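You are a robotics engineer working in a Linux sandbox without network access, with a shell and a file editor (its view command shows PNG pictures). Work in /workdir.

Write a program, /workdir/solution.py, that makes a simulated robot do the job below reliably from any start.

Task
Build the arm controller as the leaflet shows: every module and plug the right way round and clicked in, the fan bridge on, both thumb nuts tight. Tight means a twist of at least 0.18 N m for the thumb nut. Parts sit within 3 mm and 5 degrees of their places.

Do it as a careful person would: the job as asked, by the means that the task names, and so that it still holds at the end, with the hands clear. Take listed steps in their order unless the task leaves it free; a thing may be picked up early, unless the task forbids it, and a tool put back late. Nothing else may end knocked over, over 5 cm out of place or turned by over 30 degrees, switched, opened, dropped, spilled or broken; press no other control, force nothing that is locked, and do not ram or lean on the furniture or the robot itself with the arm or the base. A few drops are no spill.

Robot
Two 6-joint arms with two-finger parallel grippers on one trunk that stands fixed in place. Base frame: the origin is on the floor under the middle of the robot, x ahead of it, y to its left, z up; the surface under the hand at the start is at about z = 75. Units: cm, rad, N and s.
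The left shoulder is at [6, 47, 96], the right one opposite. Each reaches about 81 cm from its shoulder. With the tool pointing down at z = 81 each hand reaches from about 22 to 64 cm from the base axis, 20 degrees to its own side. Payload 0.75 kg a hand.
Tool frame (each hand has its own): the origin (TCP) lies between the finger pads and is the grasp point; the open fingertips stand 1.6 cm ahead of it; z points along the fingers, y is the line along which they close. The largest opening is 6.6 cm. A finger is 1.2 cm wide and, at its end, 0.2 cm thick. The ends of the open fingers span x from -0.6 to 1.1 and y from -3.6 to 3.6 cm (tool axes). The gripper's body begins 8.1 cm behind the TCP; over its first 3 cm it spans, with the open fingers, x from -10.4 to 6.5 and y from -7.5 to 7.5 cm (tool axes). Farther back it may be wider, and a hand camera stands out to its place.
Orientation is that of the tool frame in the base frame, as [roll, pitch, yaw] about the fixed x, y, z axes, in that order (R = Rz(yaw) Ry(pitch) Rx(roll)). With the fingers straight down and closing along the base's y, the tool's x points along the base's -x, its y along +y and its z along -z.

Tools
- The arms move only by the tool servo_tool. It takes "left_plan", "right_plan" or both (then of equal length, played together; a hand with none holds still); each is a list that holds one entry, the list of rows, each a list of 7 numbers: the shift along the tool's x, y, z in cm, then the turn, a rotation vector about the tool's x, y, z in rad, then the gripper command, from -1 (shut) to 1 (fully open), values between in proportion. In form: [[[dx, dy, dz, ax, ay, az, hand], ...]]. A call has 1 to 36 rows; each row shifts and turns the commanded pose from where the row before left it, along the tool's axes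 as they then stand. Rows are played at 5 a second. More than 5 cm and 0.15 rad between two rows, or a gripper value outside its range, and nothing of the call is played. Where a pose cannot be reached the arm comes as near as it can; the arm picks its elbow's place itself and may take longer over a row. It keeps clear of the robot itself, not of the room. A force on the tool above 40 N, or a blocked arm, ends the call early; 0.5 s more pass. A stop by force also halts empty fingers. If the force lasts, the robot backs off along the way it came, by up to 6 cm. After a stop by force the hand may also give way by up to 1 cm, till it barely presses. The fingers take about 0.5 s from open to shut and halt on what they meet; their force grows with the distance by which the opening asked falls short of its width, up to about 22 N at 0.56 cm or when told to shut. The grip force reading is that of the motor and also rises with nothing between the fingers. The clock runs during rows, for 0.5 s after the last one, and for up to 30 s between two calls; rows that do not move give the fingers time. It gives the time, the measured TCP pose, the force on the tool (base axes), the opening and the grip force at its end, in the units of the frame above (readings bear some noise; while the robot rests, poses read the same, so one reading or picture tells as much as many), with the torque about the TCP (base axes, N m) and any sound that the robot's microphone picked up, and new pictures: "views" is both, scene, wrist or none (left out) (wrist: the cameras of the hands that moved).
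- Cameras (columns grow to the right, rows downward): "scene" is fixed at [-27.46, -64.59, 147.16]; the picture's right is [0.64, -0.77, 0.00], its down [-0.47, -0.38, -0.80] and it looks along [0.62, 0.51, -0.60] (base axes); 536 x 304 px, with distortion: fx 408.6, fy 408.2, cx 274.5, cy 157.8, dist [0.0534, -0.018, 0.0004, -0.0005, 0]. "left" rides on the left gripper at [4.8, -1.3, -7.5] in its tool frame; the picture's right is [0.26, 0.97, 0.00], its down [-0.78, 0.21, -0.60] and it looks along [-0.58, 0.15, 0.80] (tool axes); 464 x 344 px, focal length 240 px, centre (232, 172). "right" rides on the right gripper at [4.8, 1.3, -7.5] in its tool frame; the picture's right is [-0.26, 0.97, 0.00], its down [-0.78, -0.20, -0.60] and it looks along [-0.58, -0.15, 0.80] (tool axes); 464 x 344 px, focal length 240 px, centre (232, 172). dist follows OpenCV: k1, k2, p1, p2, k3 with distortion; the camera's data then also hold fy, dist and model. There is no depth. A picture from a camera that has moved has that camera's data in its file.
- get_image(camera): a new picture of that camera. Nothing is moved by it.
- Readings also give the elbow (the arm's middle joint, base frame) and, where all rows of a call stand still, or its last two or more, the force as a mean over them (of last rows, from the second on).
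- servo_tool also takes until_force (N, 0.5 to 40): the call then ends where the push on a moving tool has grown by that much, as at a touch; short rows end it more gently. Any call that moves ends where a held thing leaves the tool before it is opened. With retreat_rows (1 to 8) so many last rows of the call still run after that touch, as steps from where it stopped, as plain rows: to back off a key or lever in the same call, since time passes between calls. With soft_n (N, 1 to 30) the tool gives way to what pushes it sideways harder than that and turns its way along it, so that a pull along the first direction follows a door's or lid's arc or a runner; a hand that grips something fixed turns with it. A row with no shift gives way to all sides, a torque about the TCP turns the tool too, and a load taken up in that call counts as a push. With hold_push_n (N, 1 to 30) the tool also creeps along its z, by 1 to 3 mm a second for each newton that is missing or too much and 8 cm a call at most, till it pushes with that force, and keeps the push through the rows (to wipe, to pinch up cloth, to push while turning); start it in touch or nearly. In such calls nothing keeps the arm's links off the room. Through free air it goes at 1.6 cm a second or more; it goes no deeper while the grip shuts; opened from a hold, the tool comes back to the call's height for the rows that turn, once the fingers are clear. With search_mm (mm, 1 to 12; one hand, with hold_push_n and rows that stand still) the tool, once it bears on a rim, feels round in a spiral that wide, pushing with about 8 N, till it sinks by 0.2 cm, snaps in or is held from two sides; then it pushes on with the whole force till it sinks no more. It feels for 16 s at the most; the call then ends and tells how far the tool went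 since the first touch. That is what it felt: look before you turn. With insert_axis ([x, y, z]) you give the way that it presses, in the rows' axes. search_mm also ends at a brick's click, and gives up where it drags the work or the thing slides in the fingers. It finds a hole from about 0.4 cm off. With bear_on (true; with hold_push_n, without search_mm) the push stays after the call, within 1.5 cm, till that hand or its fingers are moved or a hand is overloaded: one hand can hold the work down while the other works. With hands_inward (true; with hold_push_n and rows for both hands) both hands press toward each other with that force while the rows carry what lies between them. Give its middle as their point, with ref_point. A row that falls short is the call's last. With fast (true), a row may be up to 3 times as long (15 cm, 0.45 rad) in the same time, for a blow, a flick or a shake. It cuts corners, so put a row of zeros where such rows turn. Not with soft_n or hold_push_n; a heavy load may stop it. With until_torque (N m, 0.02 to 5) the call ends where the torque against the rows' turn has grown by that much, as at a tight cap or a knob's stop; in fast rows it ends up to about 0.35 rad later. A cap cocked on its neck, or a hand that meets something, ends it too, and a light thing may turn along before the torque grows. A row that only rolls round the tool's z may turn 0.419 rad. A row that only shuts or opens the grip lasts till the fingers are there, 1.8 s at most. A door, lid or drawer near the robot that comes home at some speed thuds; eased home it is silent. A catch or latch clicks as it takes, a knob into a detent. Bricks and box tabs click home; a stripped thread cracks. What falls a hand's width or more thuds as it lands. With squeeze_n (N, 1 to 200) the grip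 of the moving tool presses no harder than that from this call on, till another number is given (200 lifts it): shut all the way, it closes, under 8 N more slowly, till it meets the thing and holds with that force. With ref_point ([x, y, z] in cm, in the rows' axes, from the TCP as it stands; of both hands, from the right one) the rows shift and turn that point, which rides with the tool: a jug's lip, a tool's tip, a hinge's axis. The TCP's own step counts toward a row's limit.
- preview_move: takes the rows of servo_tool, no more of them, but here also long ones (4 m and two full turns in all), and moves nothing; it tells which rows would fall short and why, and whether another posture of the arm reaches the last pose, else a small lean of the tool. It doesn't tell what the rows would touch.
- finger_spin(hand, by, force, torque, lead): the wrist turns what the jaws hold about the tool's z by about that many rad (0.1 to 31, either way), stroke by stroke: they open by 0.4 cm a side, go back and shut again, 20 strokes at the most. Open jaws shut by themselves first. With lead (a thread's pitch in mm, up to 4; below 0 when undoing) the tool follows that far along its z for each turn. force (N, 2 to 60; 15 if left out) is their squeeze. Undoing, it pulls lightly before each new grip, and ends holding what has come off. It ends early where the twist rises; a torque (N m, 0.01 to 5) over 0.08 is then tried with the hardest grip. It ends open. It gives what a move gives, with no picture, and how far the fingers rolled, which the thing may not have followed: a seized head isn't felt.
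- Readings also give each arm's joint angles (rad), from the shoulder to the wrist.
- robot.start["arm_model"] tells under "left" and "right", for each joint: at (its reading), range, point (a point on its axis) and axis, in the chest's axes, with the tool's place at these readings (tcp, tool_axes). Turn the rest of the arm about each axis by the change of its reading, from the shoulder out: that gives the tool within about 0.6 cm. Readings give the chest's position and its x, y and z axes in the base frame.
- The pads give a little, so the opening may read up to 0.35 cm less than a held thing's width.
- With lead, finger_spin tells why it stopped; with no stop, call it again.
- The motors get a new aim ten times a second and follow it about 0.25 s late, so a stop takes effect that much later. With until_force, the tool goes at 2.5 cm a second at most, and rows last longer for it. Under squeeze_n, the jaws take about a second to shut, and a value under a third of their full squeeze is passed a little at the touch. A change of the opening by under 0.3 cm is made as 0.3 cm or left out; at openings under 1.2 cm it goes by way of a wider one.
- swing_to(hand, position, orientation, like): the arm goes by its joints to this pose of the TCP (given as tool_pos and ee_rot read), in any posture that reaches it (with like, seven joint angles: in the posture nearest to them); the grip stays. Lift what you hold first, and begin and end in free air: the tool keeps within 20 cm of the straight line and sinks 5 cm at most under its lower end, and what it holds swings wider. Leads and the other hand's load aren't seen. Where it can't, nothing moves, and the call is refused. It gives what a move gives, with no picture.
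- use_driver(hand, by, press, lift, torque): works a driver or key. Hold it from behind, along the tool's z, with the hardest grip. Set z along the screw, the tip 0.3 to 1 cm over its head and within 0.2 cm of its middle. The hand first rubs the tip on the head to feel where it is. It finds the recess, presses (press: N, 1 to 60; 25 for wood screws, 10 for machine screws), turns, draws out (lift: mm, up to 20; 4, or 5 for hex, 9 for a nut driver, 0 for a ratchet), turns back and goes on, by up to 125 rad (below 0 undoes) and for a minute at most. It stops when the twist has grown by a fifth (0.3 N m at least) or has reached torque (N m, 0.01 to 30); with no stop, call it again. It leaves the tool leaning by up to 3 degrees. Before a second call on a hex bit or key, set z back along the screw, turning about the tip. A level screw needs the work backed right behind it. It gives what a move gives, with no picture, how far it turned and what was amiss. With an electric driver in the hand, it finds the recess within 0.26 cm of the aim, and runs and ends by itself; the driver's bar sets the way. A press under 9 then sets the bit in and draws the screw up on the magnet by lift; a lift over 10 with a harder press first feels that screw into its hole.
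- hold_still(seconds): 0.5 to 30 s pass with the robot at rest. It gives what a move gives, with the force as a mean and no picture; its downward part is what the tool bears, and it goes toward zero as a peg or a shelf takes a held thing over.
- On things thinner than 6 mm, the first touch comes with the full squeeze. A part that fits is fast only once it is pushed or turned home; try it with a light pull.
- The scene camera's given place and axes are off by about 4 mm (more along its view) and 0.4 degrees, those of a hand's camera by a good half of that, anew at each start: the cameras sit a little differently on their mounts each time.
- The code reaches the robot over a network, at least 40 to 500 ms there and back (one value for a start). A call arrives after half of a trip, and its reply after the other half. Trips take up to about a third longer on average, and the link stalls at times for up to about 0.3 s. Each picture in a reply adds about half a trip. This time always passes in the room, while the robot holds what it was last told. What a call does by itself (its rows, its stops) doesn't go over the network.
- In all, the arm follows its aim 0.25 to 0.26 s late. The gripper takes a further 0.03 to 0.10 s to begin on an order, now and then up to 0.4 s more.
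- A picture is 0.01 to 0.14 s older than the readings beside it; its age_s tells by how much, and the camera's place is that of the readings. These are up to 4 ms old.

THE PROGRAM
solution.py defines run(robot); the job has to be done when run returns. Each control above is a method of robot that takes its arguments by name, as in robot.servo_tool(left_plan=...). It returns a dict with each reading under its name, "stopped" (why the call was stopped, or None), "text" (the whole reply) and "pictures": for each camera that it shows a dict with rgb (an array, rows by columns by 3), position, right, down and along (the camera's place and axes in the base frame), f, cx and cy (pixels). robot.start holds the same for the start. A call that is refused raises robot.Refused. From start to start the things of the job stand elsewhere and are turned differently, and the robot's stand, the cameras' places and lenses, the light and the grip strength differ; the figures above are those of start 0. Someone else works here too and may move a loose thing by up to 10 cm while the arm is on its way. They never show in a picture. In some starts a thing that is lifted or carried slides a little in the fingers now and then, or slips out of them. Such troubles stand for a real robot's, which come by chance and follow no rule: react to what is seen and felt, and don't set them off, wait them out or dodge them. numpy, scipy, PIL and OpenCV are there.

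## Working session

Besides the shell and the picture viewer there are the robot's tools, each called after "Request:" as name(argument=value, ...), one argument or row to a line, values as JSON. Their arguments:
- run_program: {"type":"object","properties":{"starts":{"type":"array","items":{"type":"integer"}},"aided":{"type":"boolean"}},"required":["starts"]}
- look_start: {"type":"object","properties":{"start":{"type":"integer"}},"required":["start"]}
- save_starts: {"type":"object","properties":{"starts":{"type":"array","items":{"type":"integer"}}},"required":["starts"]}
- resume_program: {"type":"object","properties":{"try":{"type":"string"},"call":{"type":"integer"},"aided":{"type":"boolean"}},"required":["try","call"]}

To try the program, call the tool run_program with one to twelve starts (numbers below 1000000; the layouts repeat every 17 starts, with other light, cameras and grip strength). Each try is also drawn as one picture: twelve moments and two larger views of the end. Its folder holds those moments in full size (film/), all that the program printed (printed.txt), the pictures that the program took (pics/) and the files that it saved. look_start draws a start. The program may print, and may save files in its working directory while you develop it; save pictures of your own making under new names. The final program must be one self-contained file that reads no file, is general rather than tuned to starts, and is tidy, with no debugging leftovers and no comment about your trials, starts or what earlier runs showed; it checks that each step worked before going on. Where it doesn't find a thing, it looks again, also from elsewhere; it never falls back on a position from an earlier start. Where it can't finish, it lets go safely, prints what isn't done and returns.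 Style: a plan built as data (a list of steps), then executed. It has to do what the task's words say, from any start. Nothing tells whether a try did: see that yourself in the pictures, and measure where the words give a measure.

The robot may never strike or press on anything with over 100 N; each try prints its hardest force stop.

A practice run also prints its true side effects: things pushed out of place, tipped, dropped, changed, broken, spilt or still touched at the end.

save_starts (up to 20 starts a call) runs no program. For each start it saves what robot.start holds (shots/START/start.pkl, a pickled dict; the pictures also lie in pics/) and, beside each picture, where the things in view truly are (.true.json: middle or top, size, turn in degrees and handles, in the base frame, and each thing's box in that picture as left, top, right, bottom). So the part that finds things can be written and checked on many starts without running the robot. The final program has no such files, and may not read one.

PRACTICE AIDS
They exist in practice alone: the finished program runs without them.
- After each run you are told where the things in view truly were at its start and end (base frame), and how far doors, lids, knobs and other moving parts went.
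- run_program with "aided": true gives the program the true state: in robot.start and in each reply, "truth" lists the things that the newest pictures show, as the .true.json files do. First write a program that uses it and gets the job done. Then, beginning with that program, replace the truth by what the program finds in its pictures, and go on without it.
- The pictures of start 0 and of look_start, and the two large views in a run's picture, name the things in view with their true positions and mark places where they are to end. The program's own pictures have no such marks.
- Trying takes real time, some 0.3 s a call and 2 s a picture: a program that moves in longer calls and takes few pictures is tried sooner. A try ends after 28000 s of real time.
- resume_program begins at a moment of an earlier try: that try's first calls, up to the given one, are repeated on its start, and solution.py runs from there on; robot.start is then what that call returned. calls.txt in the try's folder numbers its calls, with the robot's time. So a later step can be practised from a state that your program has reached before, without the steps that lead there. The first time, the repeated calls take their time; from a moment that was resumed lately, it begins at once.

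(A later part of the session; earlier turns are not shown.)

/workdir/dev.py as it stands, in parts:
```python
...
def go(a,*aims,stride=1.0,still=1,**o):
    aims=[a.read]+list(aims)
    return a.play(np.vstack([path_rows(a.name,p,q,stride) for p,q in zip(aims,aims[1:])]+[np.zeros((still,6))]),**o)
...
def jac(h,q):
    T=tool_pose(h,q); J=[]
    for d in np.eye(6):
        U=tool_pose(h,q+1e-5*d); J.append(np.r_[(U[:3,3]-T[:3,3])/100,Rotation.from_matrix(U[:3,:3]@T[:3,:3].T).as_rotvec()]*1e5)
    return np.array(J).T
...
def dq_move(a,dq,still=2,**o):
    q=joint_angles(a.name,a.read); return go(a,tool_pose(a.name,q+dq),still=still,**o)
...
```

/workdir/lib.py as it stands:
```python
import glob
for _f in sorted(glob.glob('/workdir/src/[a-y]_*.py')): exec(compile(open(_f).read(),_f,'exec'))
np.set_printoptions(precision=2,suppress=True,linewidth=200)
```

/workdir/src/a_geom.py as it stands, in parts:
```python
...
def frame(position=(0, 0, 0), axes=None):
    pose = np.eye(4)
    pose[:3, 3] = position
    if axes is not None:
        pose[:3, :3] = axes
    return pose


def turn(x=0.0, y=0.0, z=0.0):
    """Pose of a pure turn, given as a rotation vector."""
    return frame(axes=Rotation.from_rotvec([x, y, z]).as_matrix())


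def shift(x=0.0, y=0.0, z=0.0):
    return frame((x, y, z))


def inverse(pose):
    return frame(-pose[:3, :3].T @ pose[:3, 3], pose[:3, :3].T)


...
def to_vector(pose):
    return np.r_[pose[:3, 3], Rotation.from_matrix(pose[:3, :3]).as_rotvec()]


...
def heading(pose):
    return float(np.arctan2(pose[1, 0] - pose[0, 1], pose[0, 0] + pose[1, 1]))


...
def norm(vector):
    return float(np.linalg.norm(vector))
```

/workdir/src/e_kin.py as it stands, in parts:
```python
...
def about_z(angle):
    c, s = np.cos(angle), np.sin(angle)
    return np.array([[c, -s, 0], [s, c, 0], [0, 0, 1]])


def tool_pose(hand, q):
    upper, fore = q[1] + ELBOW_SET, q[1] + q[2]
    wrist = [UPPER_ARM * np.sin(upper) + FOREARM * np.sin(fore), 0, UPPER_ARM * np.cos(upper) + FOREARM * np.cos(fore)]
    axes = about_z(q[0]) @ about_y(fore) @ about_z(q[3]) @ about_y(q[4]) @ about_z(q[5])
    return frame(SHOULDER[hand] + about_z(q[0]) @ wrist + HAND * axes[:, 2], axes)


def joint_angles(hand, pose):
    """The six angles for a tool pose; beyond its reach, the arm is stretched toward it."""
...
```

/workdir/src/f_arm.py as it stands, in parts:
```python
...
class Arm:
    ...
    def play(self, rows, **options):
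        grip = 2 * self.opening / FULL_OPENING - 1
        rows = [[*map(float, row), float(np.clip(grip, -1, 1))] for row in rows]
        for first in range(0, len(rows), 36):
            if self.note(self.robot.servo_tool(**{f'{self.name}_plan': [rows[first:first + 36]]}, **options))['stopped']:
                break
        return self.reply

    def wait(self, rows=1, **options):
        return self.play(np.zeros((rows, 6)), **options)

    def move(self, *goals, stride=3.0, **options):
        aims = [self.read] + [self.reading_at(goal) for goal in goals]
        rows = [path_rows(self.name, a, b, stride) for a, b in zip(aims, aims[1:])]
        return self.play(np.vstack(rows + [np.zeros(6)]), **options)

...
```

Request:
run_program(
  starts=[105],
)

```text
start 105: the program ran to its end; ended at 127 s after 103 calls; force stops 0; side effects: none; picture: runs/018_start105/film.png
truly, at the start (base frame, cm): fan bridge middle [43.2, 5.0, 76.2], turned -90.0 degrees; processor module middle [41.5, 23.0, 76.3], turned -90.0 degrees; regulator module middle [42.5, -9.0, 76.4], turned -90.0 degrees; relay middle [42.5, -16.0, 76.6], turned -90.0 degrees; driver module middle [35.0, 18.5, 76.5], turned -90.0 degrees; driver module middle [35.0, 25.5, 76.5], turned -90.0 degrees; driver module middle [28.5, 18.5, 76.5], turned -90.0 degrees; terminal plug middle [28.0, -8.5, 76.5], turned -90.0 degrees; terminal plug middle [28.0, -15.5, 76.5], turned -90.0 degrees; thumb nut middle [35.2, -8.5, 76.1], turned -90.0 degrees; thumb nut middle [35.2, -15.5, 76.1], turned -90.0 degrees; controller board middle [32.7, 5.0, 78.4], turned -90.0 degrees; antistatic work tray middle [35.5, 5.0, 75.5], turned -90.0 degrees; motor power cord middle [56.3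, 24.2, 75.8]; barrel power plug middle [57.0, 4.7, 76.1], turned -124.0 degrees; controller leaflet middle [43.9, -44.9, 88.3], turned -99.0 degrees
truly, at the end (base frame, cm): fan bridge middle [43.2, 5.0, 76.2], turned -90.0 degrees; processor module middle [41.5, 23.0, 76.3], turned -90.0 degrees; regulator module middle [42.5, -9.0, 76.4], turned -90.0 degrees; relay middle [42.5, -16.0, 76.6], turned -90.0 degrees; driver module middle [35.0, 18.5, 76.5], turned -90.0 degrees; driver module middle [35.0, 25.5, 76.5], turned -90.0 degrees; driver module middle [28.5, 18.5, 76.5], turned -90.0 degrees; terminal plug middle [28.0, -8.5, 76.5], turned -90.0 degrees; terminal plug middle [28.0, -15.5, 76.5], turned -90.0 degrees; thumb nut middle [35.2, -8.5, 76.1], turned -90.0 degrees; thumb nut middle [35.2, -15.5, 76.1], turned -90.0 degrees; controller board middle [32.7, 5.0, 78.4], turned -90.0 degrees; antistatic work tray middle [35.5, 5.0, 75.5], turned -90.0 degrees; barrel power plug middle [57.0, 4.7, 76.1], turned -124.0 degrees; taped wire joint middle [59.1, -0.4, 75.5], turned -104.0 degrees; barrel power jack middle [59.6, 2.9, 76.0], turned -124.0 degrees
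.5] [0.6, 0.4, 0.3]
0 c  12 q [14 15 -4 -1  6  7] p [-6.5  2.6 -7.6] [0.7, -0.7, 0.0]
0 c  15 q [18 15 -4 -1  6  7] p [-7.8  3.3 -7.6] [0.1, -0.1, 0.1]
0 c  18 q [19 15 -4 -1  6  7] p [-8.5  4.2 -7.3] [0.6, -0.5, -0.7]
0 c  15 q [19 15 -4 -1  6  7] p [-8.4  4.2 -7.2] [-0.8, -1.2, -0.5]
0 c  12 q [19 15 -4 -1  6  3] p [-8.4  4.3 -7.2] [0.7, 1.1, 0.2]
0 c   9 q [18 15 -4 -1  6  5] p [-7.6  3.7 -7.3] [0.4, -0.2, -1.1]
0 c   6 q [14 15 -4 -1  6  5] p [-6.2  2.7 -7.1] [0.8, 0.6, -0.7]
0 c   3 q [12 15 -4 -3  6  5] p [-5.3  2.2 -7.3] [-1.5, -0.5, -0.4]
0 c   0 q [ 9 15 -4 -3  4  5] p [-4.1  1.3 -7. ] [0.3, 2.0, 0.0]
0 c  -3 q [ 9 15 -4 -3  4  5] p [-3.3  0.8 -7.2] [-0.8, -0.5, -0.3]
0 c  -6 q [ 5 15 -4 -3  4  5] p [-1.7 -0.2 -7.2] [0.2, 1.0, 0.2]
0 c  -9 q [ 2 15 -4 -3  4  5] p [-0.4 -1.  -7. ] [-0.1, 1.3, -0.3]
0 c -12 q [ 0 15 -4 -3  4  5] p [ 0.1 -1.4 -6.9] [0.0, -0.1, -0.5]
0 c  -9 q [ 0 15 -4 -3  4  5] p [ 0.2 -1.4 -7. ] [1.9, 1.9, -0.4]
0 c  -6 q [ 0 15 -4 -3  4  9] p [ 0.3 -1.3 -7. ] [-0.5, -1.8, -0.9]
0 c  -3 q [ 0 15 -4 -3  7  9] p [-0.1 -1.8 -6.9] [-1.0, -1.9, -1.3]
0 c   0 q [ 5 15 -4 -3  7  9] p [-2.3  0.  -6.6] [0.0, 0.6, 0.4]
3 c   6 q [ 5 15 -2  2  0  9] p [-2.6  1.  -7.3] [0.6, 1.3, 0.3]
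3 c  12 q [ 5 15 -2 11  0  9] p [-3.9  1.9 -7.6] [0.8, 0.0, -0.1]
3 c  18 q [ 5 15 -2 18  2  7] p [-5.4  2.1 -7.5] [-1.2, -1.0, -0.6]
3 c  24 q [ 5 15 -2 18  2  7] p [-5.5  2.2 -7.4] [-0.5, -0.2, 0.0]
3 c  30 q [ 5 15 -2 25  6  5] p [-6.9  2.7 -7.2] [-2.2, -3.9, -1.2]
3 c  36 q [ 5 15 -7 33 11  5] p [-8.   3.9 -5.8] [-1.7, -3.8, -0.8]
3 c  30 q [ 5 15 -7 33  6  5] p [-7.3  4.4 -5.8] [0.1, 0.8, 0.3]
3 c  24 q [ 5 15 -7 25  6  5] p [-6.5  3.6 -5.9] [1.1, 2.6, 0.2]
3 c  18 q [ 5 15 -7 18  6  5] p [-4.8  2.7 -6. ] [0.6, 0.9, 0.8]
3 c  12 q [ 5 15 -5 16  6  5] p [-4.9  2.5 -6.3] [1.8, 3.5, 1.3]
3 c   6 q [ 5 15 -5  9  6  5] p [-3.9  1.5 -6.6] [0.1, 0.7, 1.0]
3 c   0 q [ 5 15 -5  2  6  5] p [-2.7  0.7 -6.3] [1.0, 1.7, 0.6]
3 c  -6 q [ 5 15 -5 -7  6  5] p [-1.4 -0.4 -6.5] [1.2, 1.4, 0.8]
3 c -12 q [ 5 15 -4 -7  6  5] p [-1.4 -0.4 -6.5] [1.0, 1.1, 0.9]
3 c -18 q [  5  15  -4 -15   6   5] p [ 0.  -1.  -6.5] [0.4, 1.3, 0.6]
3 c -24 q [  5  15  -4 -22   6   5] p [ 1.1 -2.  -6.6] [-0.3, -0.2, -0.3]
3 c -18 q [  5  15  -4 -22   6   7] p [ 1.1 -2.  -6.5] [0.7, 0.0, -0.3]
3 c -12 q [  5  15  -4 -14   6   7] p [ 0.  -1.2 -6.4] [-0.5, -1.7, 0.3]
3 c  -6 q [ 5 15 -5 -7  6  7] p [-1.4 -0.4 -6.5] [-2.1, -2.3, -0.7]
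3 c   0 q [ 5 15 -5 -7  6  7] p [-1.4 -0.4 -6.4] [-0.9, -0.5, -0.3]
```

```bash
cd /workdir; cat runs/018_start105/printed.txt | cut -c1-130
```

```text
1 c   3 q [ 2  1  2  0 -3  0] p [ 0.1  0.1 -0.9] [0.1, 0.8, 2.0]
1 c   6 q [ 2 12  2  0  4  0] p [-1.  -1.5 -6.6] [-2.8, -4.6, 0.4]
1 c   9 q [ 2 14  0  0  4  0] p [-1.2 -1.5 -7.8] [-2.4, -2.8, 1.4]
1 c  12 q [ 2 14  0  0 -1  2] p [-1.3 -0.3 -7.7] [1.1, 1.1, 2.1]
1 c  15 q [ 4 17  2  0 -1  3] p [-1.5 -0.3 -9. ] [-1.3, -1.5, 0.4]
1 c  18 q [ 4 21  2  0 -1  3] p [ -1.7  -0.4 -11.2] [-2.1, -2.3, 0.5]
1 c  15 q [ 4 21  2  0  0  3] p [ -1.9  -0.6 -11.3] [-2.0, -3.2, -0.6]
1 c  12 q [ 5 21 -2  0  6  5] p [ -2.7  -0.7 -10.3] [-2.8, -5.3, -1.0]
1 c   9 q [ 5 21 -4 -1  7  5] p [ -2.7  -0.6 -10.2] [1.3, 0.3, 1.0]
1 c   6 q [ 5 21 -4 -1  6  5] p [ -2.6  -0.5 -10.3] [-0.1, 1.5, -0.1]
1 c   3 q [ 5 21 -4 -1  9  5] p [ -2.9  -0.9 -10.1] [-1.9, -3.9, -1.6]
1 c   0 q [ 5 21 -4  0  6  5] p [ -2.6   0.  -10. ] [-0.1, -0.3, -0.8]
1 c  -3 q [ 5 21 -5  0 11  5] p [-3.2 -0.7 -9.3] [-1.6, -1.9, -1.0]
1 c  -6 q [ 5 21 -7  2 11  5] p [-3.3 -0.3 -9. ] [1.3, 2.8, -0.5]
1 c  -9 q [ 5 21 -7  2 11  5] p [-3.3 -0.3 -8.7] [1.0, 0.9, -0.5]
1 c -12 q [ 5 21 -4  2  2  5] p [-2.5  0.7 -9.5] [5.0, 7.0, -0.9]
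1 c  -9 q [ 5 19 -2  0  2  5] p [-2.2  0.3 -9.4] [1.4, 3.9, -1.6]
1 c  -6 q [ 5 19 -2  0  2  5] p [-2.2  0.3 -9.2] [2.9, 4.2, -0.3]
1 c  -3 q [ 5 19 -2  0  6  5] p [-2.9 -0.6 -9.2] [1.9, 2.7, -1.1]
1 c   0 q [ 5 19 -2  0  6  5] p [-2.9 -0.6 -9.1] [1.6, 2.2, -0.3]
2 c   3 q [ 5 19 -2  0  6  5] p [-2.9 -0.6 -9.1] [2.5, 4.0, -0.1]
2 c   6 q [ 5 17 -2  0  6  5] p [-3.  -0.7 -9.2] [2.4, 3.5, 0.7]
2 c   9 q [ 5 17  0  0  9  5] p [-3.4 -1.6 -9.4] [-0.9, -0.9, -1.2]
2 c  12 q [ 5 17  0  0  9  5] p [-3.4 -1.5 -9.4] [1.5, 2.5, 0.8]
2 c  15 q [ 5 17  5  0  4  5] p [ -3.8  -2.  -11. ] [-0.2, 0.9, -0.1]
2 c  18 q [ 5 17 10  0  2  5] p [ -4.1  -2.8 -12.4] [2.7, 2.4, 0.6]
2 c  15 q [ 5 17 10  0  2  5] p [ -4.2  -2.8 -12.4] [1.3, 2.0, -0.2]
2 c  12 q [ 5 17 10  0  6  5] p [ -4.7  -3.2 -12.4] [-2.7, -2.8, -0.1]
2 c   9 q [ 5 17  0  0 13  5] p [-3.8 -1.9 -8.8] [0.4, 0.8, -0.3]
2 c   6 q [ 5 17 -2  0 13  5] p [-3.7 -1.8 -8.8] [-1.3, -1.3, -1.5]
2 c   3 q [ 5 17 -2 -3  7  5] p [-2.4 -0.9 -8.4] [1.7, 2.1, 1.3]
2 c   0 q [ 5 17 -2 -3  7  5] p [-2.4 -0.9 -8.4] [0.3, 0.5, -0.5]
2 c  -3 q [ 5 17 -5  2  7  5] p [-2.9  0.3 -7.5] [-3.2, -3.4, -1.1]
2 c  -6 q [ 5 17 -9  2 11  5] p [-2.6  0.6 -6.3] [-2.2, -3.0, -0.6]
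2 c  -9 q [  5  17 -11  -1   6   5] p [-1.7  1.2 -6.2] [-1.2, -3.2, -1.0]
2 c -12 q [  5  17 -14  -1   9   5] p [-1.1  1.8 -5. ] [-1.8, -2.6, -0.8]
2 c  -9 q [  5  17 -14  -1   9   5] p [-1.1  1.9 -4.9] [0.0, -0.2, 0.1]
2 c  -6 q [  5  17 -14  -1   7   5] p [-0.9  2.2 -4.9] [2.4, 2.6, 0.0]
2 c  -3 q [  5  17 -12  -1   6   5] p [-1.   2.1 -5.1] [1.6, 1.0, -0.9]
2 c   0 q [ 5 17 -7 -1  6  5] p [-1.9  0.8 -6.8] [2.0, 2.8, 0.0]
4 c   4 q [ 5 17 -7 -1  9  5] p [-2.4  0.  -7. ] [0.0, -0.1, -1.0]
4 c   8 q [ 5 17 -7 -1  9  5] p [-2.4  0.  -7. ] [0.6, 0.6, 0.5]
4 c  12 q [ 5 17 -2 -1 14  5] p [-3.7 -1.8 -8.1] [-0.2, 0.0, -0.9]
4 c  16 q [ 5 17 -2 -1 20  5] p [-4.1 -2.6 -7.8] [-0.1, -1.1, -0.7]
4 c  20 q [ 5 17 -4  0 20  5] p [-4.1 -2.6 -7.7] [0.6, 0.9, -0.5]
4 c  24 q [ 5 17 -2  0 23  5] p [-4.4 -2.9 -7.7] [0.4, 0.2, -1.4]
4 c  20 q [ 5 15 -2  0 23  5] p [-4.8 -3.1 -7.4] [-1.0, -0.8, -0.6]
4 c  16 q [ 5 15 -4  0 23  5] p [-4.8 -3.1 -7.4] [0.2, 0.6, 0.7]
4 c  12 q [ 5 15 -4  0 25  5] p [-4.6 -2.8 -6.9] [-2.8, -3.8, -0.7]
4 c   8 q [ 5 15 -2  0 11  5] p [-3.6 -0.9 -7.7] [2.2, 2.5, 0.5]
4 c   4 q [ 5 15 -2  2 11  5] p [-3.6 -1.  -7.7] [0.7, 0.7, -0.5]
4 c   0 q [ 5 15 -7  2 13  5] p [-3.  -0.3 -6.2] [-2.4, -3.3, -0.2]
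4 c  -4 q [ 5 15 -9 -1  2  5] p [-0.9  1.6 -6. ] [2.6, 3.3, 1.0]
4 c  -8 q [ 5 15 -7 -1  2  5] p [-1.   1.5 -6.1] [1.1, 0.4, 0.0]
4 c -12 q [ 5 15 -7 -1  2  5] p [-0.9  1.5 -6.1] [0.7, 0.5, 0.4]
4 c -16 q [ 5 15 -9 -1  0  5] p [-0.8  1.7 -6. ] [-2.8, -3.6, -0.8]
4 c -12 q [ 5 15 -9 -1  0  5] p [-0.7  2.  -5.9] [-0.7, -0.7, 1.0]
4 c  -8 q [ 5 15 -9 -1 -1  5] p [-0.8  2.3 -6. ] [1.8, 2.2, 0.7]
4 c  -4 q [ 5 15 -9 -1 -1  5] p [-0.8  2.2 -6.1] [0.8, 1.0, 0.0]
4 c   0 q [ 5 15  0 -1 -1  5] p [-2.3  0.4 -8.4] [0.9, 0.5, -0.2]
0 c   3 q [ 5 15 -2 -1  6  5] p [-2.6 -0.2 -7.7] [-2.0, -2.7, -0.7]
0 c   6 q [ 9 15 -2 -1  6  5] p [-3.7  0.6 -7.9] [0.0, -0.6, -0.2]
0 c   9 q [12 15 -4 -1  6  5] p [-5.2  1.9 -7.5] [0.6, 0.4, 0.3]
0 c  12 q [14 15 -4 -1  6  7] p [-6.5  2.6 -7.6] [0.7, -0.7, 0.0]
0 c  15 q [18 15 -4 -1  6  7] p [-7.8  3.3 -7.6] [0.1, -0.1, 0.1]
0 c  18 q [19 15 -4 -1  6  7] p [-8.5  4.2 -7.3] [0.6, -0.5, -0.7]
0 c  15 q [19 15 -4 -1  6  7] p [-8.4  4.2 -7.2] [-0.8, -1.2, -0.5]
0 c  12 q [19 15 -4 -1  6  3] p [-8.4  4.3 -7.2] [0.7, 1.1, 0.2]
0 c   9 q [18 15 -4 -1  6  5] p [-7.6  3.7 -7.3] [0.4, -0.2, -1.1]
0 c   6 q [14 15 -4 -1  6  5] p [-6.2  2.7 -7.1] [0.8, 0.6, -0.7]
0 c   3 q [12 15 -4 -3  6  5] p [-5.3  2.2 -7.3] [-1.5, -0.5, -0.4]
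0 c   0 q [ 9 15 -4 -3  4  5] p [-4.1  1.3 -7. ] [0.3, 2.0, 0.0]
0 c  -3 q [ 9 15 -4 -3  4  5] p [-3.3  0.8 -7.2] [-0.8, -0.5, -0.3]
0 c  -6 q [ 5 15 -4 -3  4  5] p [-1.7 -0.2 -7.2] [0.2, 1.0, 0.2]
0 c  -9 q [ 2 15 -4 -3  4  5] p [-0.4 -1.  -7. ] [-0.1, 1.3, -0.3]
0 c -12 q [ 0 15 -4 -3  4  5] p [ 0.1 -1.4 -6.9] [0.0, -0.1, -0.5]
0 c  -9 q [ 0 15 -4 -3  4  5] p [ 0.2 -1.4 -7. ] [1.9, 1.9, -0.4]
0 c  -6 q [ 0 15 -4 -3  4  9] p [ 0.3 -1.3 -7. ] [-0.5, -1.8, -0.9]
0 c  -3 q [ 0 15 -4 -3  7  9] p [-0.1 -1.8 -6.9] [-1.0, -1.9, -1.3]
0 c   0 q [ 5 15 -4 -3  7  9] p [-2.3  0.  -6.6] [0.0, 0.6, 0.4]
3 c   6 q [ 5 15 -2  2  0  9] p [-2.6  1.  -7.3] [0.6, 1.3, 0.3]
3 c  12 q [ 5 15 -2 11  0  9] p [-3.9  1.9 -7.6] [0.8, 0.0, -0.1]
3 c  18 q [ 5 15 -2 18  2  7] p [-5.4  2.1 -7.5] [-1.2, -1.0, -0.6]
3 c  24 q [ 5 15 -2 18  2  7] p [-5.5  2.2 -7.4] [-0.5, -0.2, 0.0]
3 c  30 q [ 5 15 -2 25  6  5] p [-6.9  2.7 -7.2] [-2.2, -3.9, -1.2]
3 c  36 q [ 5 15 -7 33 11  5] p [-8.   3.9 -5.8] [-1.7, -3.8, -0.8]
3 c  30 q [ 5 15 -7 33  6  5] p [-7.3  4.4 -5.8] [0.1, 0.8, 0.3]
3 c  24 q [ 5 15 -7 25  6  5] p [-6.5  3.6 -5.9] [1.1, 2.6, 0.2]
3 c  18 q [ 5 15 -7 18  6  5] p [-4.8  2.7 -6. ] [0.6, 0.9, 0.8]
3 c  12 q [ 5 15 -5 16  6  5] p [-4.9  2.5 -6.3] [1.8, 3.5, 1.3]
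3 c   6 q [ 5 15 -5  9  6  5] p [-3.9  1.5 -6.6] [0.1, 0.7, 1.0]
3 c   0 q [ 5 15 -5  2  6  5] p [-2.7  0.7 -6.3] [1.0, 1.7, 0.6]
3 c  -6 q [ 5 15 -5 -7  6  5] p [-1.4 -0.4 -6.5] [1.2, 1.4, 0.8]
3 c -12 q [ 5 15 -4 -7  6  5] p [-1.4 -0.4 -6.5] [1.0, 1.1, 0.9]
3 c -18 q [  5  15  -4 -15   6   5] p [ 0.  -1.  -6.5] [0.4, 1.3, 0.6]
3 c -24 q [  5  15  -4 -22   6   5] p [ 1.1 -2.  -6.6] [-0.3, -0.2, -0.3]
3 c -18 q [  5  15  -4 -22   6   7] p [ 1.1 -2.  -6.5] [0.7, 0.0, -0.3]
3 c -12 q [  5  15  -4 -14   6   7] p [ 0.  -1.2 -6.4] [-0.5, -1.7, 0.3]
3 c  -6 q [ 5 15 -5 -7  6  7] p [-1.4 -0.4 -6.5] [-2.1, -2.3, -0.7]
3 c   0 q [ 5 15 -5 -7  6  7] p [-1.4 -0.4 -6.4] [-0.9, -0.5, -0.3]
```

```bash
cd /workdir; cat > solution.py <<'E'
import sys; sys.path.insert(0,'/workdir')
from dev import *
def run(robot):
    a=Arm(robot,'right'); o=Arm(robot,'left'); o.move(frame((24,30,102))@POINTING_DOWN)
    a.move(frame((35,-3,95))@POINTING_DOWN); a.move(frame((35,-3,88))@POINTING_DOWN)
    J=lambda: np.delete(np.array(a.reply['right_joint angles'])*1000,2)
    q0=J(); P0=a.read; c=np.zeros(6)
    def rep(t): print(t,'q',(J()-q0).round().astype(int),'p',(to_vector(inverse(P0)@a.read)*[10,10,10,1e3,1e3,1e3]).round(1),a.reply['right_ft_force'])
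    for k in range(4): a.wait(2); rep('zero')
    for k in range(6): a.play([[1e-4*(-1)**k,0,0,0,0,0],[0]*6]); rep('tiny')
    for k in range(6): a.play([[.01*(-1)**k,0,0,0,0,0],[0]*6]); rep('0.1mm')
    for k in range(16): a.play([[0,0,0.03,0,0,0],[0]*6]); rep('z%.1f'%(0.3*k+0.3))
    for k in range(16): a.play([[0.03,0,0,0,0,0],[0]*6]); rep('x%.1f'%(0.3*k+0.3))
    for k in range(16): a.play([[0,0,0,0.002,0,0],[0]*6]); rep('rx%d'%(2*k+2))
E
```

```text
(no output)
```

Request:
run_program(
  starts=[105],
)

```text
start 105: the program ran to its end; ended at 83 s after 67 calls; force stops 0; side effects: none; picture: runs/019_start105/film.png
truly, at the start (base frame, cm): fan bridge middle [43.2, 5.0, 76.2], turned -90.0 degrees; processor module middle [41.5, 23.0, 76.3], turned -90.0 degrees; regulator module middle [42.5, -9.0, 76.4], turned -90.0 degrees; relay middle [42.5, -16.0, 76.6], turned -90.0 degrees; driver module middle [35.0, 18.5, 76.5], turned -90.0 degrees; driver module middle [35.0, 25.5, 76.5], turned -90.0 degrees; driver module middle [28.5, 18.5, 76.5], turned -90.0 degrees; terminal plug middle [28.0, -8.5, 76.5], turned -90.0 degrees; terminal plug middle [28.0, -15.5, 76.5], turned -90.0 degrees; thumb nut middle [35.2, -8.5, 76.1], turned -90.0 degrees; thumb nut middle [35.2, -15.5, 76.1], turned -90.0 degrees; controller board middle [32.7, 5.0, 78.4], turned -90.0 degrees; antistatic work tray middle [35.5, 5.0, 75.5], turned -90.0 degrees; motor power cord middle [56.3, 24.2, 75.8]; barrel power plug middle [57.0, 4.7, 76.1], turned -124.0 degrees; controller leaflet middle [43.9, -44.9, 88.3], turned -99.0 degrees
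truly, at the end (base frame, cm): fan bridge middle [43.2, 5.0, 76.2], turned -90.0 degrees; processor module middle [41.5, 23.0, 76.3], turned -90.0 degrees; regulator module middle [42.5, -9.0, 76.4], turned -90.0 degrees; relay middle [42.5, -16.0, 76.6], turned -90.0 degrees; driver module middle [35.0, 18.5, 76.5], turned -90.0 degrees; driver module middle [35.0, 25.5, 76.5], turned -90.0 degrees; driver module middle [28.5, 18.5, 76.5], turned -90.0 degrees; terminal plug middle [28.0, -8.5, 76.5], turned -90.0 degrees; terminal plug middle [28.0, -15.5, 76.5], turned -90.0 degrees; thumb nut middle [35.2, -8.5, 76.1], turned -90.0 degrees; thumb nut middle [35.2, -15.5, 76.1], turned -90.0 degrees; controller board middle [32.7, 5.0, 78.4], turned -90.0 degrees; antistatic work tray middle [35.5, 5.0, 75.5], turned -90.0 degrees; barrel power plug middle [57.0, 4.7, 76.1], turned -124.0 degrees; taped wire joint middle [59.1, -0.4, 75.5], turned -104.0 degrees; barrel power jack middle [59.6, 2.9, 76.0], turned -124.0 degrees
] p [ 0.8  1.   3.9 -1.   2.   0. ] [1.4, 0.7, 0.1]
x0.9 q [ 2  5  3  2 -9  1] p [ 0.8  1.1  4.1 -1.   2.   0. ] [0.3, 0.6, 1.2]
x1.2 q [  2   5   3   2 -10   1] p [ 0.9  0.8  4.3 -1.   2.   0. ] [0.6, 0.5, 0.9]
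x1.5 q [  2   5   3   2 -10   1] p [ 0.9  0.8  4.5 -1.   2.   0. ] [0.1, 0.2, 0.6]
x1.8 q [  3   7   6   2 -14   3] p [ 1.6  1.   5.5 -0.   2.   0. ] [1.0, 0.6, 0.9]
x2.1 q [  3   7   6   2 -14   3] p [ 1.7  1.   5.6 -0.   3.   0. ] [0.5, 0.5, 1.0]
x2.4 q [  3   7   6   2 -14   3] p [ 1.8  1.   5.8 -0.   3.   0. ] [0.6, 0.6, 0.8]
x2.7 q [  5   7  12   2 -14   3] p [2.8 0.3 7.5 4.  5.  0. ] [1.8, 1.7, -0.5]
x3.0 q [  5   7  12   2 -14   3] p [2.9 0.2 7.6 4.  5.  0. ] [2.3, 2.6, 0.7]
x3.3 q [  5   7  13   2 -15   5] p [3.3 0.5 7.7 4.  5.  0. ] [2.4, 2.3, 0.7]
x3.6 q [  5   7  13   2 -15   5] p [3.3 0.3 7.8 4.  5.  0. ] [1.8, 2.7, 0.4]
x3.9 q [  5   7  13   2 -15   5] p [3.4 0.3 7.9 4.  5.  0. ] [2.2, 1.5, 1.4]
x4.2 q [  7   7  19   2 -17   7] p [ 4.7 -0.5  9.4  7.2  7.   0. ] [2.5, 3.0, 0.6]
x4.5 q [  7   7  19   2 -17   7] p [ 4.8 -0.6  9.5  7.2  7.   0. ] [2.9, 3.9, 0.1]
x4.8 q [  7   5  20   2 -17   7] p [ 4.9 -0.6  9.6  7.2  7.   0. ] [1.9, 2.9, -1.1]
rx2 q [  7   5  20   2 -17   7] p [ 5.  -0.7  9.6  7.2  7.   0. ] [2.4, 2.6, 1.5]
rx4 q [  7   5  20   2 -17   7] p [ 5.1 -0.7  9.6  7.2  7.   0. ] [-0.2, 2.0, -0.1]
rx6 q [10  5 13 -3 -7 10] p [ 5.8 -0.4  7.3 12.2  5.  -0. ] [-0.8, -1.2, 0.3]
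rx8 q [ 10   5  13  -3 -10  10] p [ 5.6  0.2  7.4 11.2  4.  -0. ] [1.8, 2.4, 1.9]
rx10 q [ 10   5  15  -3 -10  10] p [ 5.7  0.1  7.5 11.2  4.  -0. ] [1.5, 1.3, 0.7]
rx12 q [12  5 13 -8 -3 14] p [ 5.3 -0.7  7.1 18.2  3.   1. ] [-2.6, -4.8, -1.4]
rx14 q [12  5 12 -8 -3 14] p [ 5.3 -0.6  7.  18.2  1.   1. ] [-2.4, -3.6, 0.1]
rx16 q [12  5 12 -8 -3 14] p [ 5.3 -0.5  7.  18.2  1.   1. ] [-1.0, -4.0, -0.2]
rx18 q [12  7 12 -8 -3 14] p [ 5.2 -0.3  6.9 18.2  1.   1. ] [-2.0, -3.0, -0.1]
rx20 q [12  7 10 -8 -3 14] p [ 5.2 -0.2  6.8 18.2  1.   1. ] [-2.8, -2.7, -0.8]
rx22 q [ 14   7   6 -14   4  17] p [ 6.  -0.4  5.9 21.2 -0.  -0. ] [-3.3, -4.7, -0.7]
rx24 q [ 14   7   6 -14   4  17] p [ 6.  -0.3  5.9 21.2 -0.  -0. ] [-1.7, -2.2, 0.9]
rx26 q [ 14   9   3 -14   5  17] p [ 5.6  0.4  5.1 21.2 -1.   0. ] [-1.6, -3.2, 0.0]
rx28 q [ 14  14  -7 -14  19  17] p [ 5.6 -0.1  4.7 30.2  2.  -0. ] [-3.3, -5.6, -0.6]
rx30 q [ 14  14  -9 -15  19  17] p [ 5.6 -0.   4.6 30.2  2.  -0. ] [-2.6, -4.8, 0.1]
rx32 q [ 16  14  -9 -15  19  17] p [ 5.6  0.1  4.6 30.2  2.  -1.2] [-1.8, -4.9, 1.1]
```

```bash
cd /workdir; cat runs/019_start105/printed.txt | cut -c1-130 | head -42
```

```text
zero q [ 0  0  0  0 -2  0] p [ 0.1 -0.   0.4 -1.   0.  -0. ] [1.3, 2.5, 1.3]
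zero q [ 0  0  1  0 -2  0] p [ 0.  -0.2  0.7 -0.   2.   0. ] [1.4, 1.2, 0.3]
zero q [ 0  0  1  0 -2  0] p [ 0.1 -0.3  0.9 -0.   2.   0. ] [-0.2, 0.2, 0.6]
zero q [ 0  0  1  0 -3  0] p [ 0.2 -0.4  1.1 -0.   2.   0. ] [0.5, 1.0, 0.6]
tiny q [ 0  0  3  0 -3  0] p [ 0.4 -0.3  1.4 -0.   2.   0. ] [1.1, 1.1, 1.4]
tiny q [ 2  0  3  0 -3  0] p [ 0.5 -0.3  1.6 -0.   2.   0. ] [0.1, 0.9, 1.1]
tiny q [ 2  0  3  2 -3  0] p [ 0.5 -0.4  1.7 -0.   2.   0. ] [0.6, 0.2, 0.6]
tiny q [ 2  2  3  2 -3  0] p [ 0.6 -0.4  1.9 -0.   2.   0. ] [0.6, 0.5, 2.0]
tiny q [ 2  2  3  2 -3  0] p [ 0.6 -0.5  1.9  2.   2.   0. ] [0.6, 0.7, -0.7]
tiny q [ 2  2  3  2 -3  0] p [ 0.6 -0.5  2.   2.   4.   0. ] [0.4, -0.3, 0.9]
0.1mm q [ 2  2  5  2 -3  0] p [ 0.7 -0.5  2.2  2.   4.   0. ] [-0.1, 0.6, 0.9]
0.1mm q [ 2  2  5  2 -3  0] p [ 0.7 -0.5  2.2  2.   4.   0. ] [-0.8, -1.6, 0.9]
0.1mm q [ 2  2  3  2 -3  0] p [ 0.7 -0.5  2.2  2.   4.   0. ] [-0.6, -1.4, -0.4]
0.1mm q [ 2  2  3  2 -3  0] p [ 0.7 -0.5  2.2  2.   4.   0. ] [-2.4, -2.5, 0.1]
0.1mm q [ 2  2  3  2 -3  0] p [ 0.7 -0.4  2.2  2.   4.   0. ] [-0.4, -3.0, 0.0]
0.1mm q [ 2  2  3  2 -3  0] p [ 0.7 -0.3  2.2  2.   4.   0. ] [-0.8, -1.6, 0.0]
z0.3 q [ 2  2  3  2 -3  0] p [ 0.8 -0.3  2.2  2.   4.   0. ] [-1.5, -2.0, -0.2]
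z0.6 q [ 2  2  3  2 -3  0] p [ 0.8 -0.3  2.2  2.   4.   0. ] [-0.2, -0.9, -1.3]
z0.9 q [ 2  2  3  2 -3  0] p [ 0.8 -0.2  2.2  2.   4.   0. ] [-0.7, -1.3, -0.7]
z1.2 q [ 2  2  1  2 -3  0] p [ 0.8 -0.2  2.3  2.   4.   0. ] [-0.2, -0.8, 0.0]
z1.5 q [ 2  2  1  2 -3  0] p [ 0.8 -0.2  2.3  2.   4.   0. ] [-0.9, -1.1, 0.0]
z1.8 q [ 2  3  1  2 -3  0] p [ 0.8 -0.1  2.3  2.   4.   0. ] [-1.4, -1.8, 0.7]
z2.1 q [ 2  3  1  2 -3  0] p [ 0.8 -0.1  2.4  2.   4.   0. ] [-0.3, 0.0, 0.1]
z2.4 q [ 2  3  1  2 -3  0] p [ 1.  -0.1  2.7  2.   4.   0. ] [0.0, -0.7, 0.5]
z2.7 q [ 2  3  1  2 -5  0] p [ 0.9  0.3  2.8 -0.   2.   0. ] [-0.5, -0.7, 0.9]
z3.0 q [ 2  3  1  2 -5  0] p [ 0.9  0.3  2.9 -0.   2.   0. ] [-1.1, -1.4, 0.7]
z3.3 q [ 2  3  1  2 -5  0] p [ 0.9  0.4  3.  -0.   2.   0. ] [-0.9, -1.0, 0.0]
z3.6 q [ 2  3  1  2 -7  0] p [ 0.7  0.9  2.7 -1.   2.   0. ] [-0.9, -0.8, 1.3]
z3.9 q [ 2  3  1  2 -7  0] p [ 0.7  0.9  2.9 -1.   2.   0. ] [-1.1, -2.4, 0.5]
z4.2 q [ 2  5  1  2 -7  0] p [ 0.7  0.9  3.1 -1.   2.   0. ] [-0.5, -1.7, 1.1]
z4.5 q [ 2  5  1  2 -9  0] p [ 0.8  1.   3.2 -1.   2.   0. ] [0.4, -1.2, 2.1]
z4.8 q [ 2  5  1  2 -9  0] p [ 0.7  1.   3.6 -1.   2.   0. ] [-0.9, -1.4, 0.5]
x0.3 q [ 2  5  1  2 -9  0] p [ 0.7  1.   3.7 -1.   2.   0. ] [0.9, -0.7, 1.4]
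x0.6 q [ 2  5  1  2 -9  0] p [ 0.8  1.   3.9 -1.   2.   0. ] [1.4, 0.7, 0.1]
x0.9 q [ 2  5  3  2 -9  1] p [ 0.8  1.1  4.1 -1.   2.   0. ] [0.3, 0.6, 1.2]
x1.2 q [  2   5   3   2 -10   1] p [ 0.9  0.8  4.3 -1.   2.   0. ] [0.6, 0.5, 0.9]
x1.5 q [  2   5   3   2 -10   1] p [ 0.9  0.8  4.5 -1.   2.   0. ] [0.1, 0.2, 0.6]
x1.8 q [  3   7   6   2 -14   3] p [ 1.6  1.   5.5 -0.   2.   0. ] [1.0, 0.6, 0.9]
x2.1 q [  3   7   6   2 -14   3] p [ 1.7  1.   5.6 -0.   3.   0. ] [0.5, 0.5, 1.0]
x2.4 q [  3   7   6   2 -14   3] p [ 1.8  1.   5.8 -0.   3.   0. ] [0.6, 0.6, 0.8]
x2.7 q [  5   7  12   2 -14   3] p [2.8 0.3 7.5 4.  5.  0. ] [1.8, 1.7, -0.5]
x3.0 q [  5   7  12   2 -14   3] p [2.9 0.2 7.6 4.  5.  0. ] [2.3, 2.6, 0.7]
```

```bash
cd /workdir; cat > solution.py <<'E'
import sys; sys.path.insert(0,'/workdir')
from dev import *
def run(robot):
    a=Arm(robot,'right'); o=Arm(robot,'left'); o.move(frame((24,30,102))@POINTING_DOWN)
    a.move(frame((35,-30,108))@POINTING_DOWN); a.move(frame((48,-47,112))@POINTING_DOWN); a.wait(30)
    J=lambda: np.delete(np.array(a.reply['right_joint angles'])*1000,2)
    q0=J(); P0=a.read; c=np.zeros(6)
    for j,s in ((3,0.0015),(1,0.025),(5,0.0015)):
        out=[]
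        for d in [1]*18+[-1]*18:
            dq=np.eye(6)[j]*d*s; c+=dq; a.play([dq,[0]*6,[0]*6]); p=to_vector(inverse(P0)@a.read)*[10,10,10,1e3,1e3,1e3]; q=J()-q0
            out.append('%.1f:%.0f,%.0f,%.0f|%.1f'%(c[j]*(1000 if j>2 else 10),q[0],q[3],q[5],p[1]))
        print(j,'  '.join(out))
E
```

```text
(no output)
```

Request:
run_program(
  starts=[105],
)

```text
start 105: the program ran to its end; ended at 166 s after 112 calls; force stops 0; side effects: none; picture: runs/020_start105/film.png
truly, at the start (base frame, cm): fan bridge middle [43.2, 5.0, 76.2], turned -90.0 degrees; processor module middle [41.5, 23.0, 76.3], turned -90.0 degrees; regulator module middle [42.5, -9.0, 76.4], turned -90.0 degrees; relay middle [42.5, -16.0, 76.6], turned -90.0 degrees; driver module middle [35.0, 18.5, 76.5], turned -90.0 degrees; driver module middle [35.0, 25.5, 76.5], turned -90.0 degrees; driver module middle [28.5, 18.5, 76.5], turned -90.0 degrees; terminal plug middle [28.0, -8.5, 76.5], turned -90.0 degrees; terminal plug middle [28.0, -15.5, 76.5], turned -90.0 degrees; thumb nut middle [35.2, -8.5, 76.1], turned -90.0 degrees; thumb nut middle [35.2, -15.5, 76.1], turned -90.0 degrees; controller board middle [32.7, 5.0, 78.4], turned -90.0 degrees; antistatic work tray middle [35.5, 5.0, 75.5], turned -90.0 degrees; motor power cord middle [56.3, 24.2, 75.8]; barrel power plug middle [57.0, 4.7, 76.1], turned -124.0 degrees; controller leaflet middle [43.9, -44.9, 88.3], turned -99.0 degrees
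truly, at the end (base frame, cm): fan bridge middle [43.2, 5.0, 76.2], turned -90.0 degrees; processor module middle [41.5, 23.0, 76.3], turned -90.0 degrees; regulator module middle [42.5, -9.0, 76.4], turned -90.0 degrees; relay middle [42.5, -16.0, 76.6], turned -90.0 degrees; driver module middle [35.0, 18.5, 76.5], turned -90.0 degrees; driver module middle [35.0, 25.5, 76.5], turned -90.0 degrees; driver module middle [28.5, 18.5, 76.5], turned -90.0 degrees; terminal plug middle [28.0, -8.5, 76.5], turned -90.0 degrees; terminal plug middle [28.0, -15.5, 76.5], turned -90.0 degrees; thumb nut middle [35.2, -8.5, 76.1], turned -90.0 degrees; thumb nut middle [35.2, -15.5, 76.1], turned -90.0 degrees; controller leaflet middle [43.9, -44.9, 88.3], turned -99.0 degrees; controller board middle [32.7, 5.0, 78.4], turned -90.0 degrees; table tennis ball middle [59.8, -53.0, 77.4], turned -90.0 degrees; table tennis ball middle [61.5, -44.5, 77.4], turned -90.0 degrees; antistatic work tray middle [35.5, 5.0, 75.5], turned -90.0 degrees
truly, parts that move: tool box clasp turns from 0 (shut) to 80 (open) degrees: 0 at the start, 0 to 0 on the way, 0 at the end
3 1.5:0,2,0|0.0  3.0:0,2,0|0.1  4.5:0,2,-2|0.0  6.0:0,2,-2|0.0  7.5:2,-7,-5|-1.0  9.0:2,-7,-5|-1.0  10.5:2,-7,-5|-0.9  12.0:2,-7,-5|-0.9  13.5:2,-7,-5|-0.9  15.0:2,-7,-5|-0.8  16.5:4,-13,-5|-1.2  18.0:6,-13,-5|-1.2  19.5:6,-13,-5|-1.0  21.0:6,-13,-4|-0.8  22.5:6,-13,-4|-0.8  24.0:9,-22,-4|-1.2  25.5:9,-22,-4|-1.2  27.0:9,-22,-4|-1.1  25.5:9,-22,-4|-1.2  24.0:9,-22,-4|-1.2  22.5:9,-22,-2|-1.1  21.0:9,-22,-2|-1.0  19.5:9,-15,-2|0.3  18.0:9,-17,-2|0.3  16.5:9,-17,-2|0.3  15.0:9,-17,-2|0.3  13.5:7,-8,-2|1.1  12.0:7,-8,-2|1.0  10.5:7,-8,-2|1.0  9.0:7,-8,-2|1.0  7.5:7,-8,-2|0.9  6.0:7,-8,-2|0.9  4.5:6,-8,-2|0.9  3.0:0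,0,-5|0.0  1.5:0,0,-5|0.0  0.0:0,0,-5|0.0
1 0.2:0,0,-5|0.0  0.5:0,0,-5|0.0  0.8:0,0,-5|0.0  1.0:0,0,-5|0.1  1.2:0,0,-5|0.1  1.5:0,2,-5|0.1  1.8:0,2,-5|0.2  2.0:0,2,-5|0.2  2.2:0,2,-5|0.3  2.5:0,2,-5|0.3  2.7:0,2,-5|0.4  3.0:2,2,-4|0.5  3.2:2,2,-4|0.6  3.5:2,2,-4|0.6  3.8:4,2,-2|1.3  4.0:4,2,-2|1.4  4.3:4,2,0|1.8  4.5:4,2,0|1.9  4.3:4,2,0|1.9  4.0:6,2,0|2.0  3.8:6,2,0|2.1  3.5:6,2,0|2.1  3.2:6,2,0|2.1  3.0:6,2,0|2.1  2.7:6,2,0|2.1  2.5:6,2,0|2.1  2.2:6,2,0|2.1  2.0:6,2,0|2.1  1.8:6,2,0|2.1  1.5:4,2,-2|1.7  1.2:4,2,-2|1.7  1.0:4,2,-2|1.6  0.8:4,2,-2|1.6  0.5:4,2,-2|1.5  0.3:4,2,-2|1.5  0.0:4,2,-2|1.5
5 1.5:4,2,-2|1.4  3.0:4,2,-2|1.4  4.5:4,2,-2|1.4  6.0:4,2,-2|1.3  7.5:2,2,1|1.4  9.0:2,2,1|0.9  10.5:2,2,3|0.9  12.0:2,2,3|0.9  13.5:2,4,3|0.9  15.0:2,4,7|0.9  16.5:2,4,7|0.8  18.0:0,4,7|0.8  19.5:0,4,7|0.8  21.0:0,4,10|0.8  22.5:0,4,10|0.8  24.0:0,4,10|0.5  25.5:0,4,14|0.5  27.0:0,6,14|0.5  25.5:0,6,14|0.5  24.0:0,6,14|0.5  22.5:0,6,14|0.4  21.0:0,6,14|0.4  19.5:0,6,14|0.4  18.0:0,6,14|0.4  16.5:0,6,14|0.4  15.0:0,6,14|0.3  13.5:-1,6,7|0.4  12.0:-1,6,7|0.3  10.5:-1,6,7|0.3  9.0:-1,6,7|0.3  7.5:-1,7,7|0.2  6.0:-1,7,0|0.3  4.5:-1,7,0|0.2  3.0:-1,7,0|0.2  1.5:-1,7,0|0.2  0.0:-1,7,0|0.1
```

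```bash
cd /workdir; head -1 runs/020_start105/printed.txt
```

```text
3 1.5:0,2,0|0.0  3.0:0,2,0|0.1  4.5:0,2,-2|0.0  6.0:0,2,-2|0.0  7.5:2,-7,-5|-1.0  9.0:2,-7,-5|-1.0  10.5:2,-7,-5|-0.9  12.0:2,-7,-5|-0.9  13.5:2,-7,-5|-0.9  15.0:2,-7,-5|-0.8  16.5:4,-13,-5|-1.2  18.0:6,-13,-5|-1.2  19.5:6,-13,-5|-1.0  21.0:6,-13,-4|-0.8  22.5:6,-13,-4|-0.8  24.0:9,-22,-4|-1.2  25.5:9,-22,-4|-1.2  27.0:9,-22,-4|-1.1  25.5:9,-22,-4|-1.2  24.0:9,-22,-4|-1.2  22.5:9,-22,-2|-1.1  21.0:9,-22,-2|-1.0  19.5:9,-15,-2|0.3  18.0:9,-17,-2|0.3  16.5:9,-17,-2|0.3  15.0:9,-17,-2|0.3  13.5:7,-8,-2|1.1  12.0:7,-8,-2|1.0  10.5:7,-8,-2|1.0  9.0:7,-8,-2|1.0  7.5:7,-8,-2|0.9  6.0:7,-8,-2|0.9  4.5:6,-8,-2|0.9  3.0:0,0,-5|0.0  1.5:0,0,-5|0.0  0.0:0,0,-5|0.0
```

```bash
cd /workdir; cat > solution.py <<'E'
import sys; sys.path.insert(0,'/workdir')
from dev import *
def run(robot):
    A={h:Arm(robot,h) for h in ('left','right')}; rng=np.random.default_rng(2); res={}
    park=lambda h: tool_pose(h,np.array([0.35*(1 if h=='right' else -1),0.1,1.3,0,1.6,0]))
    for h,c in (('left',[30,14,88]),('left',[42,4,88]),('right',[35,-3,88])):
      a=A[h]; o=A['left' if h=='right' else 'right']; go(o,park(o.name),stride=3); print(o.read[:3,3],o.reply[o.name+'_joint angles'])
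      for trial in range(6):
        for mode,gain in (('frozen',1),('frozen',0.6),('pure',1),('pure',0.6)):
            goal=shift(*(c+rng.normal(size=3)*[1,1,0]))@turn(z=rng.normal()*0.2)@POINTING_DOWN
            go(a,shift(rng.normal()*2,rng.normal()*2,5)@goal,stride=3); go(a,shift(z=2)@goal,stride=2); go(a,shift(z=0.9)@goal,stride=0.5)
            P=[]
            for k in range(30):
                e=goal[:3,3]-a.read[:3,3]; z=-e[2]; P.append(-e); yaw=heading(goal@inverse(a.read))
                if z<-0.1: break
                dz=-0.2 if norm(e[:2])<0.055 else np.clip(0.2-z,-0.25,0)
                d=np.r_[gain*e[:2],dz]
                if mode=='pure': go(a,frame(a.read[:3,3]+d,about_z(0.6*yaw)@a.read[:3,:3]))
                else:
                    J=jac(h,joint_angles(h,a.read))[np.ix_([0,1,2,5],[0,1,2,5])]; dq=np.zeros(6); dq[[0,1,2,5]]=np.linalg.solve(J,np.r_[d/100,0.6*yaw]); dq_move(a,dq,1)
            P=np.array(P); t=np.clip(P[-2,2]/(P[-2,2]-P[-1,2]),0,1); i=np.argmax(P[:,2]<0); t=P[i-1,2]/(P[i-1,2]-P[i,2]); x=P[i-1]*(1-t)+P[i]*t
            res.setdefault((mode,gain),[]).append((norm(x[:2])*10,k,abs(yaw)*57.3,P[-1,2]*10,norm(to_vector(inverse(goal)@a.read)[3:5])*57.3))
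    for k,v in res.items():
        v=np.array(v); print(k,'cross',np.sort(v[:,0]).round(1),'steps',v[:,1].mean().round(1),v[:,1].max(),'yaw',v[:,2].mean().round(2),'z',v[:,3].mean().round(1),v[:,3].min().round(1),'tilt',v[:,4].mean().round(2))
E
```

```text
(no output)
```

Request:
run_program(
  starts=[105],
)

```text
start 105: the program ran to its end; ended at 1244 s after 953 calls; force stops 0; side effects: none; picture: runs/021_start105/film.png
truly, at the start (base frame, cm): fan bridge middle [43.2, 5.0, 76.2], turned -90.0 degrees; processor module middle [41.5, 23.0, 76.3], turned -90.0 degrees; regulator module middle [42.5, -9.0, 76.4], turned -90.0 degrees; relay middle [42.5, -16.0, 76.6], turned -90.0 degrees; driver module middle [35.0, 18.5, 76.5], turned -90.0 degrees; driver module middle [35.0, 25.5, 76.5], turned -90.0 degrees; driver module middle [28.5, 18.5, 76.5], turned -90.0 degrees; terminal plug middle [28.0, -8.5, 76.5], turned -90.0 degrees; terminal plug middle [28.0, -15.5, 76.5], turned -90.0 degrees; thumb nut middle [35.2, -8.5, 76.1], turned -90.0 degrees; thumb nut middle [35.2, -15.5, 76.1], turned -90.0 degrees; controller board middle [32.7, 5.0, 78.4], turned -90.0 degrees; antistatic work tray middle [35.5, 5.0, 75.5], turned -90.0 degrees; motor power cord middle [56.3, 24.2, 75.8]; barrel power plug middle [57.0, 4.7, 76.1], turned -124.0 degrees; controller leaflet middle [43.9, -44.9, 88.3], turned -99.0 degrees
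truly, at the end (base frame, cm): fan bridge middle [43.2, 5.0, 76.2], turned -90.0 degrees; processor module middle [41.5, 23.0, 76.3], turned -90.0 degrees; regulator module middle [42.5, -9.0, 76.4], turned -90.0 degrees; relay middle [42.5, -16.0, 76.6], turned -90.0 degrees; driver module middle [35.0, 18.5, 76.5], turned -90.0 degrees; driver module middle [35.0, 25.5, 76.5], turned -90.0 degrees; driver module middle [28.5, 18.5, 76.5], turned -90.0 degrees; terminal plug middle [28.0, -8.5, 76.5], turned -90.0 degrees; terminal plug middle [28.0, -15.5, 76.5], turned -90.0 degrees; thumb nut middle [35.2, -8.5, 76.1], turned -90.0 degrees; thumb nut middle [35.2, -15.5, 76.1], turned -90.0 degrees; controller board middle [32.7, 5.0, 78.4], turned -90.0 degrees; antistatic work tray middle [35.5, 5.0, 75.5], turned -90.0 degrees; barrel power plug middle [57.0, 4.7, 76.1], turned -124.0 degrees; taped wire joint middle [59.1, -0.4, 75.5], turned -104.0 degrees; barrel power jack middle [59.6, 2.9, 76.0], turned -124.0 degrees
truly, parts that move: bench power switch turns from -10 (shut) to 10 (open) degrees: 10 at the start, 10 to 10 on the way, 10 at the end
[ 44.67 -32.86 110.05] [0.346, 0.105, 0.0, 1.311, 0.009, 1.6, 0.002]
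[ 44.92 -32.92 110.83] [0.346, 0.099, 0.0, 1.292, 0.002, 1.602, -0.005]
[ 44.87  33.31 110.22] [0.326, 0.101, 0.0, 1.309, 0.024, 1.6, -0.012]
('frozen', 1) cross [0.1 0.3 0.3 0.3 0.3 0.3 0.4 0.4 0.4 0.4 0.5 0.5 0.5 1.  1.  1.2 1.2 1.3] steps 10.2 17.0 yaw 0.12 z -2.4 -5.1 tilt 1.06
('frozen', 0.6) cross [0.1 0.1 0.1 0.2 0.2 0.3 0.3 0.3 0.3 0.3 0.3 0.5 0.5 0.5 0.6 0.7 0.7 1.2] steps 11.8 25.0 yaw 0.12 z -1.8 -3.2 tilt 0.92
('pure', 1) cross [0.2 0.2 0.3 0.3 0.3 0.3 0.3 0.3 0.4 0.4 0.4 0.6 0.6 0.7 0.9 1.1 1.2 1.2] steps 8.7 13.0 yaw 0.09 z -2.4 -8.5 tilt 0.89
('pure', 0.6) cross [0.1 0.2 0.2 0.2 0.2 0.3 0.3 0.3 0.4 0.4 0.4 0.5 0.6 0.6 0.6 0.7 1.1 1.1] steps 10.1 21.0 yaw 0.09 z -2.1 -5.4 tilt 0.74
```

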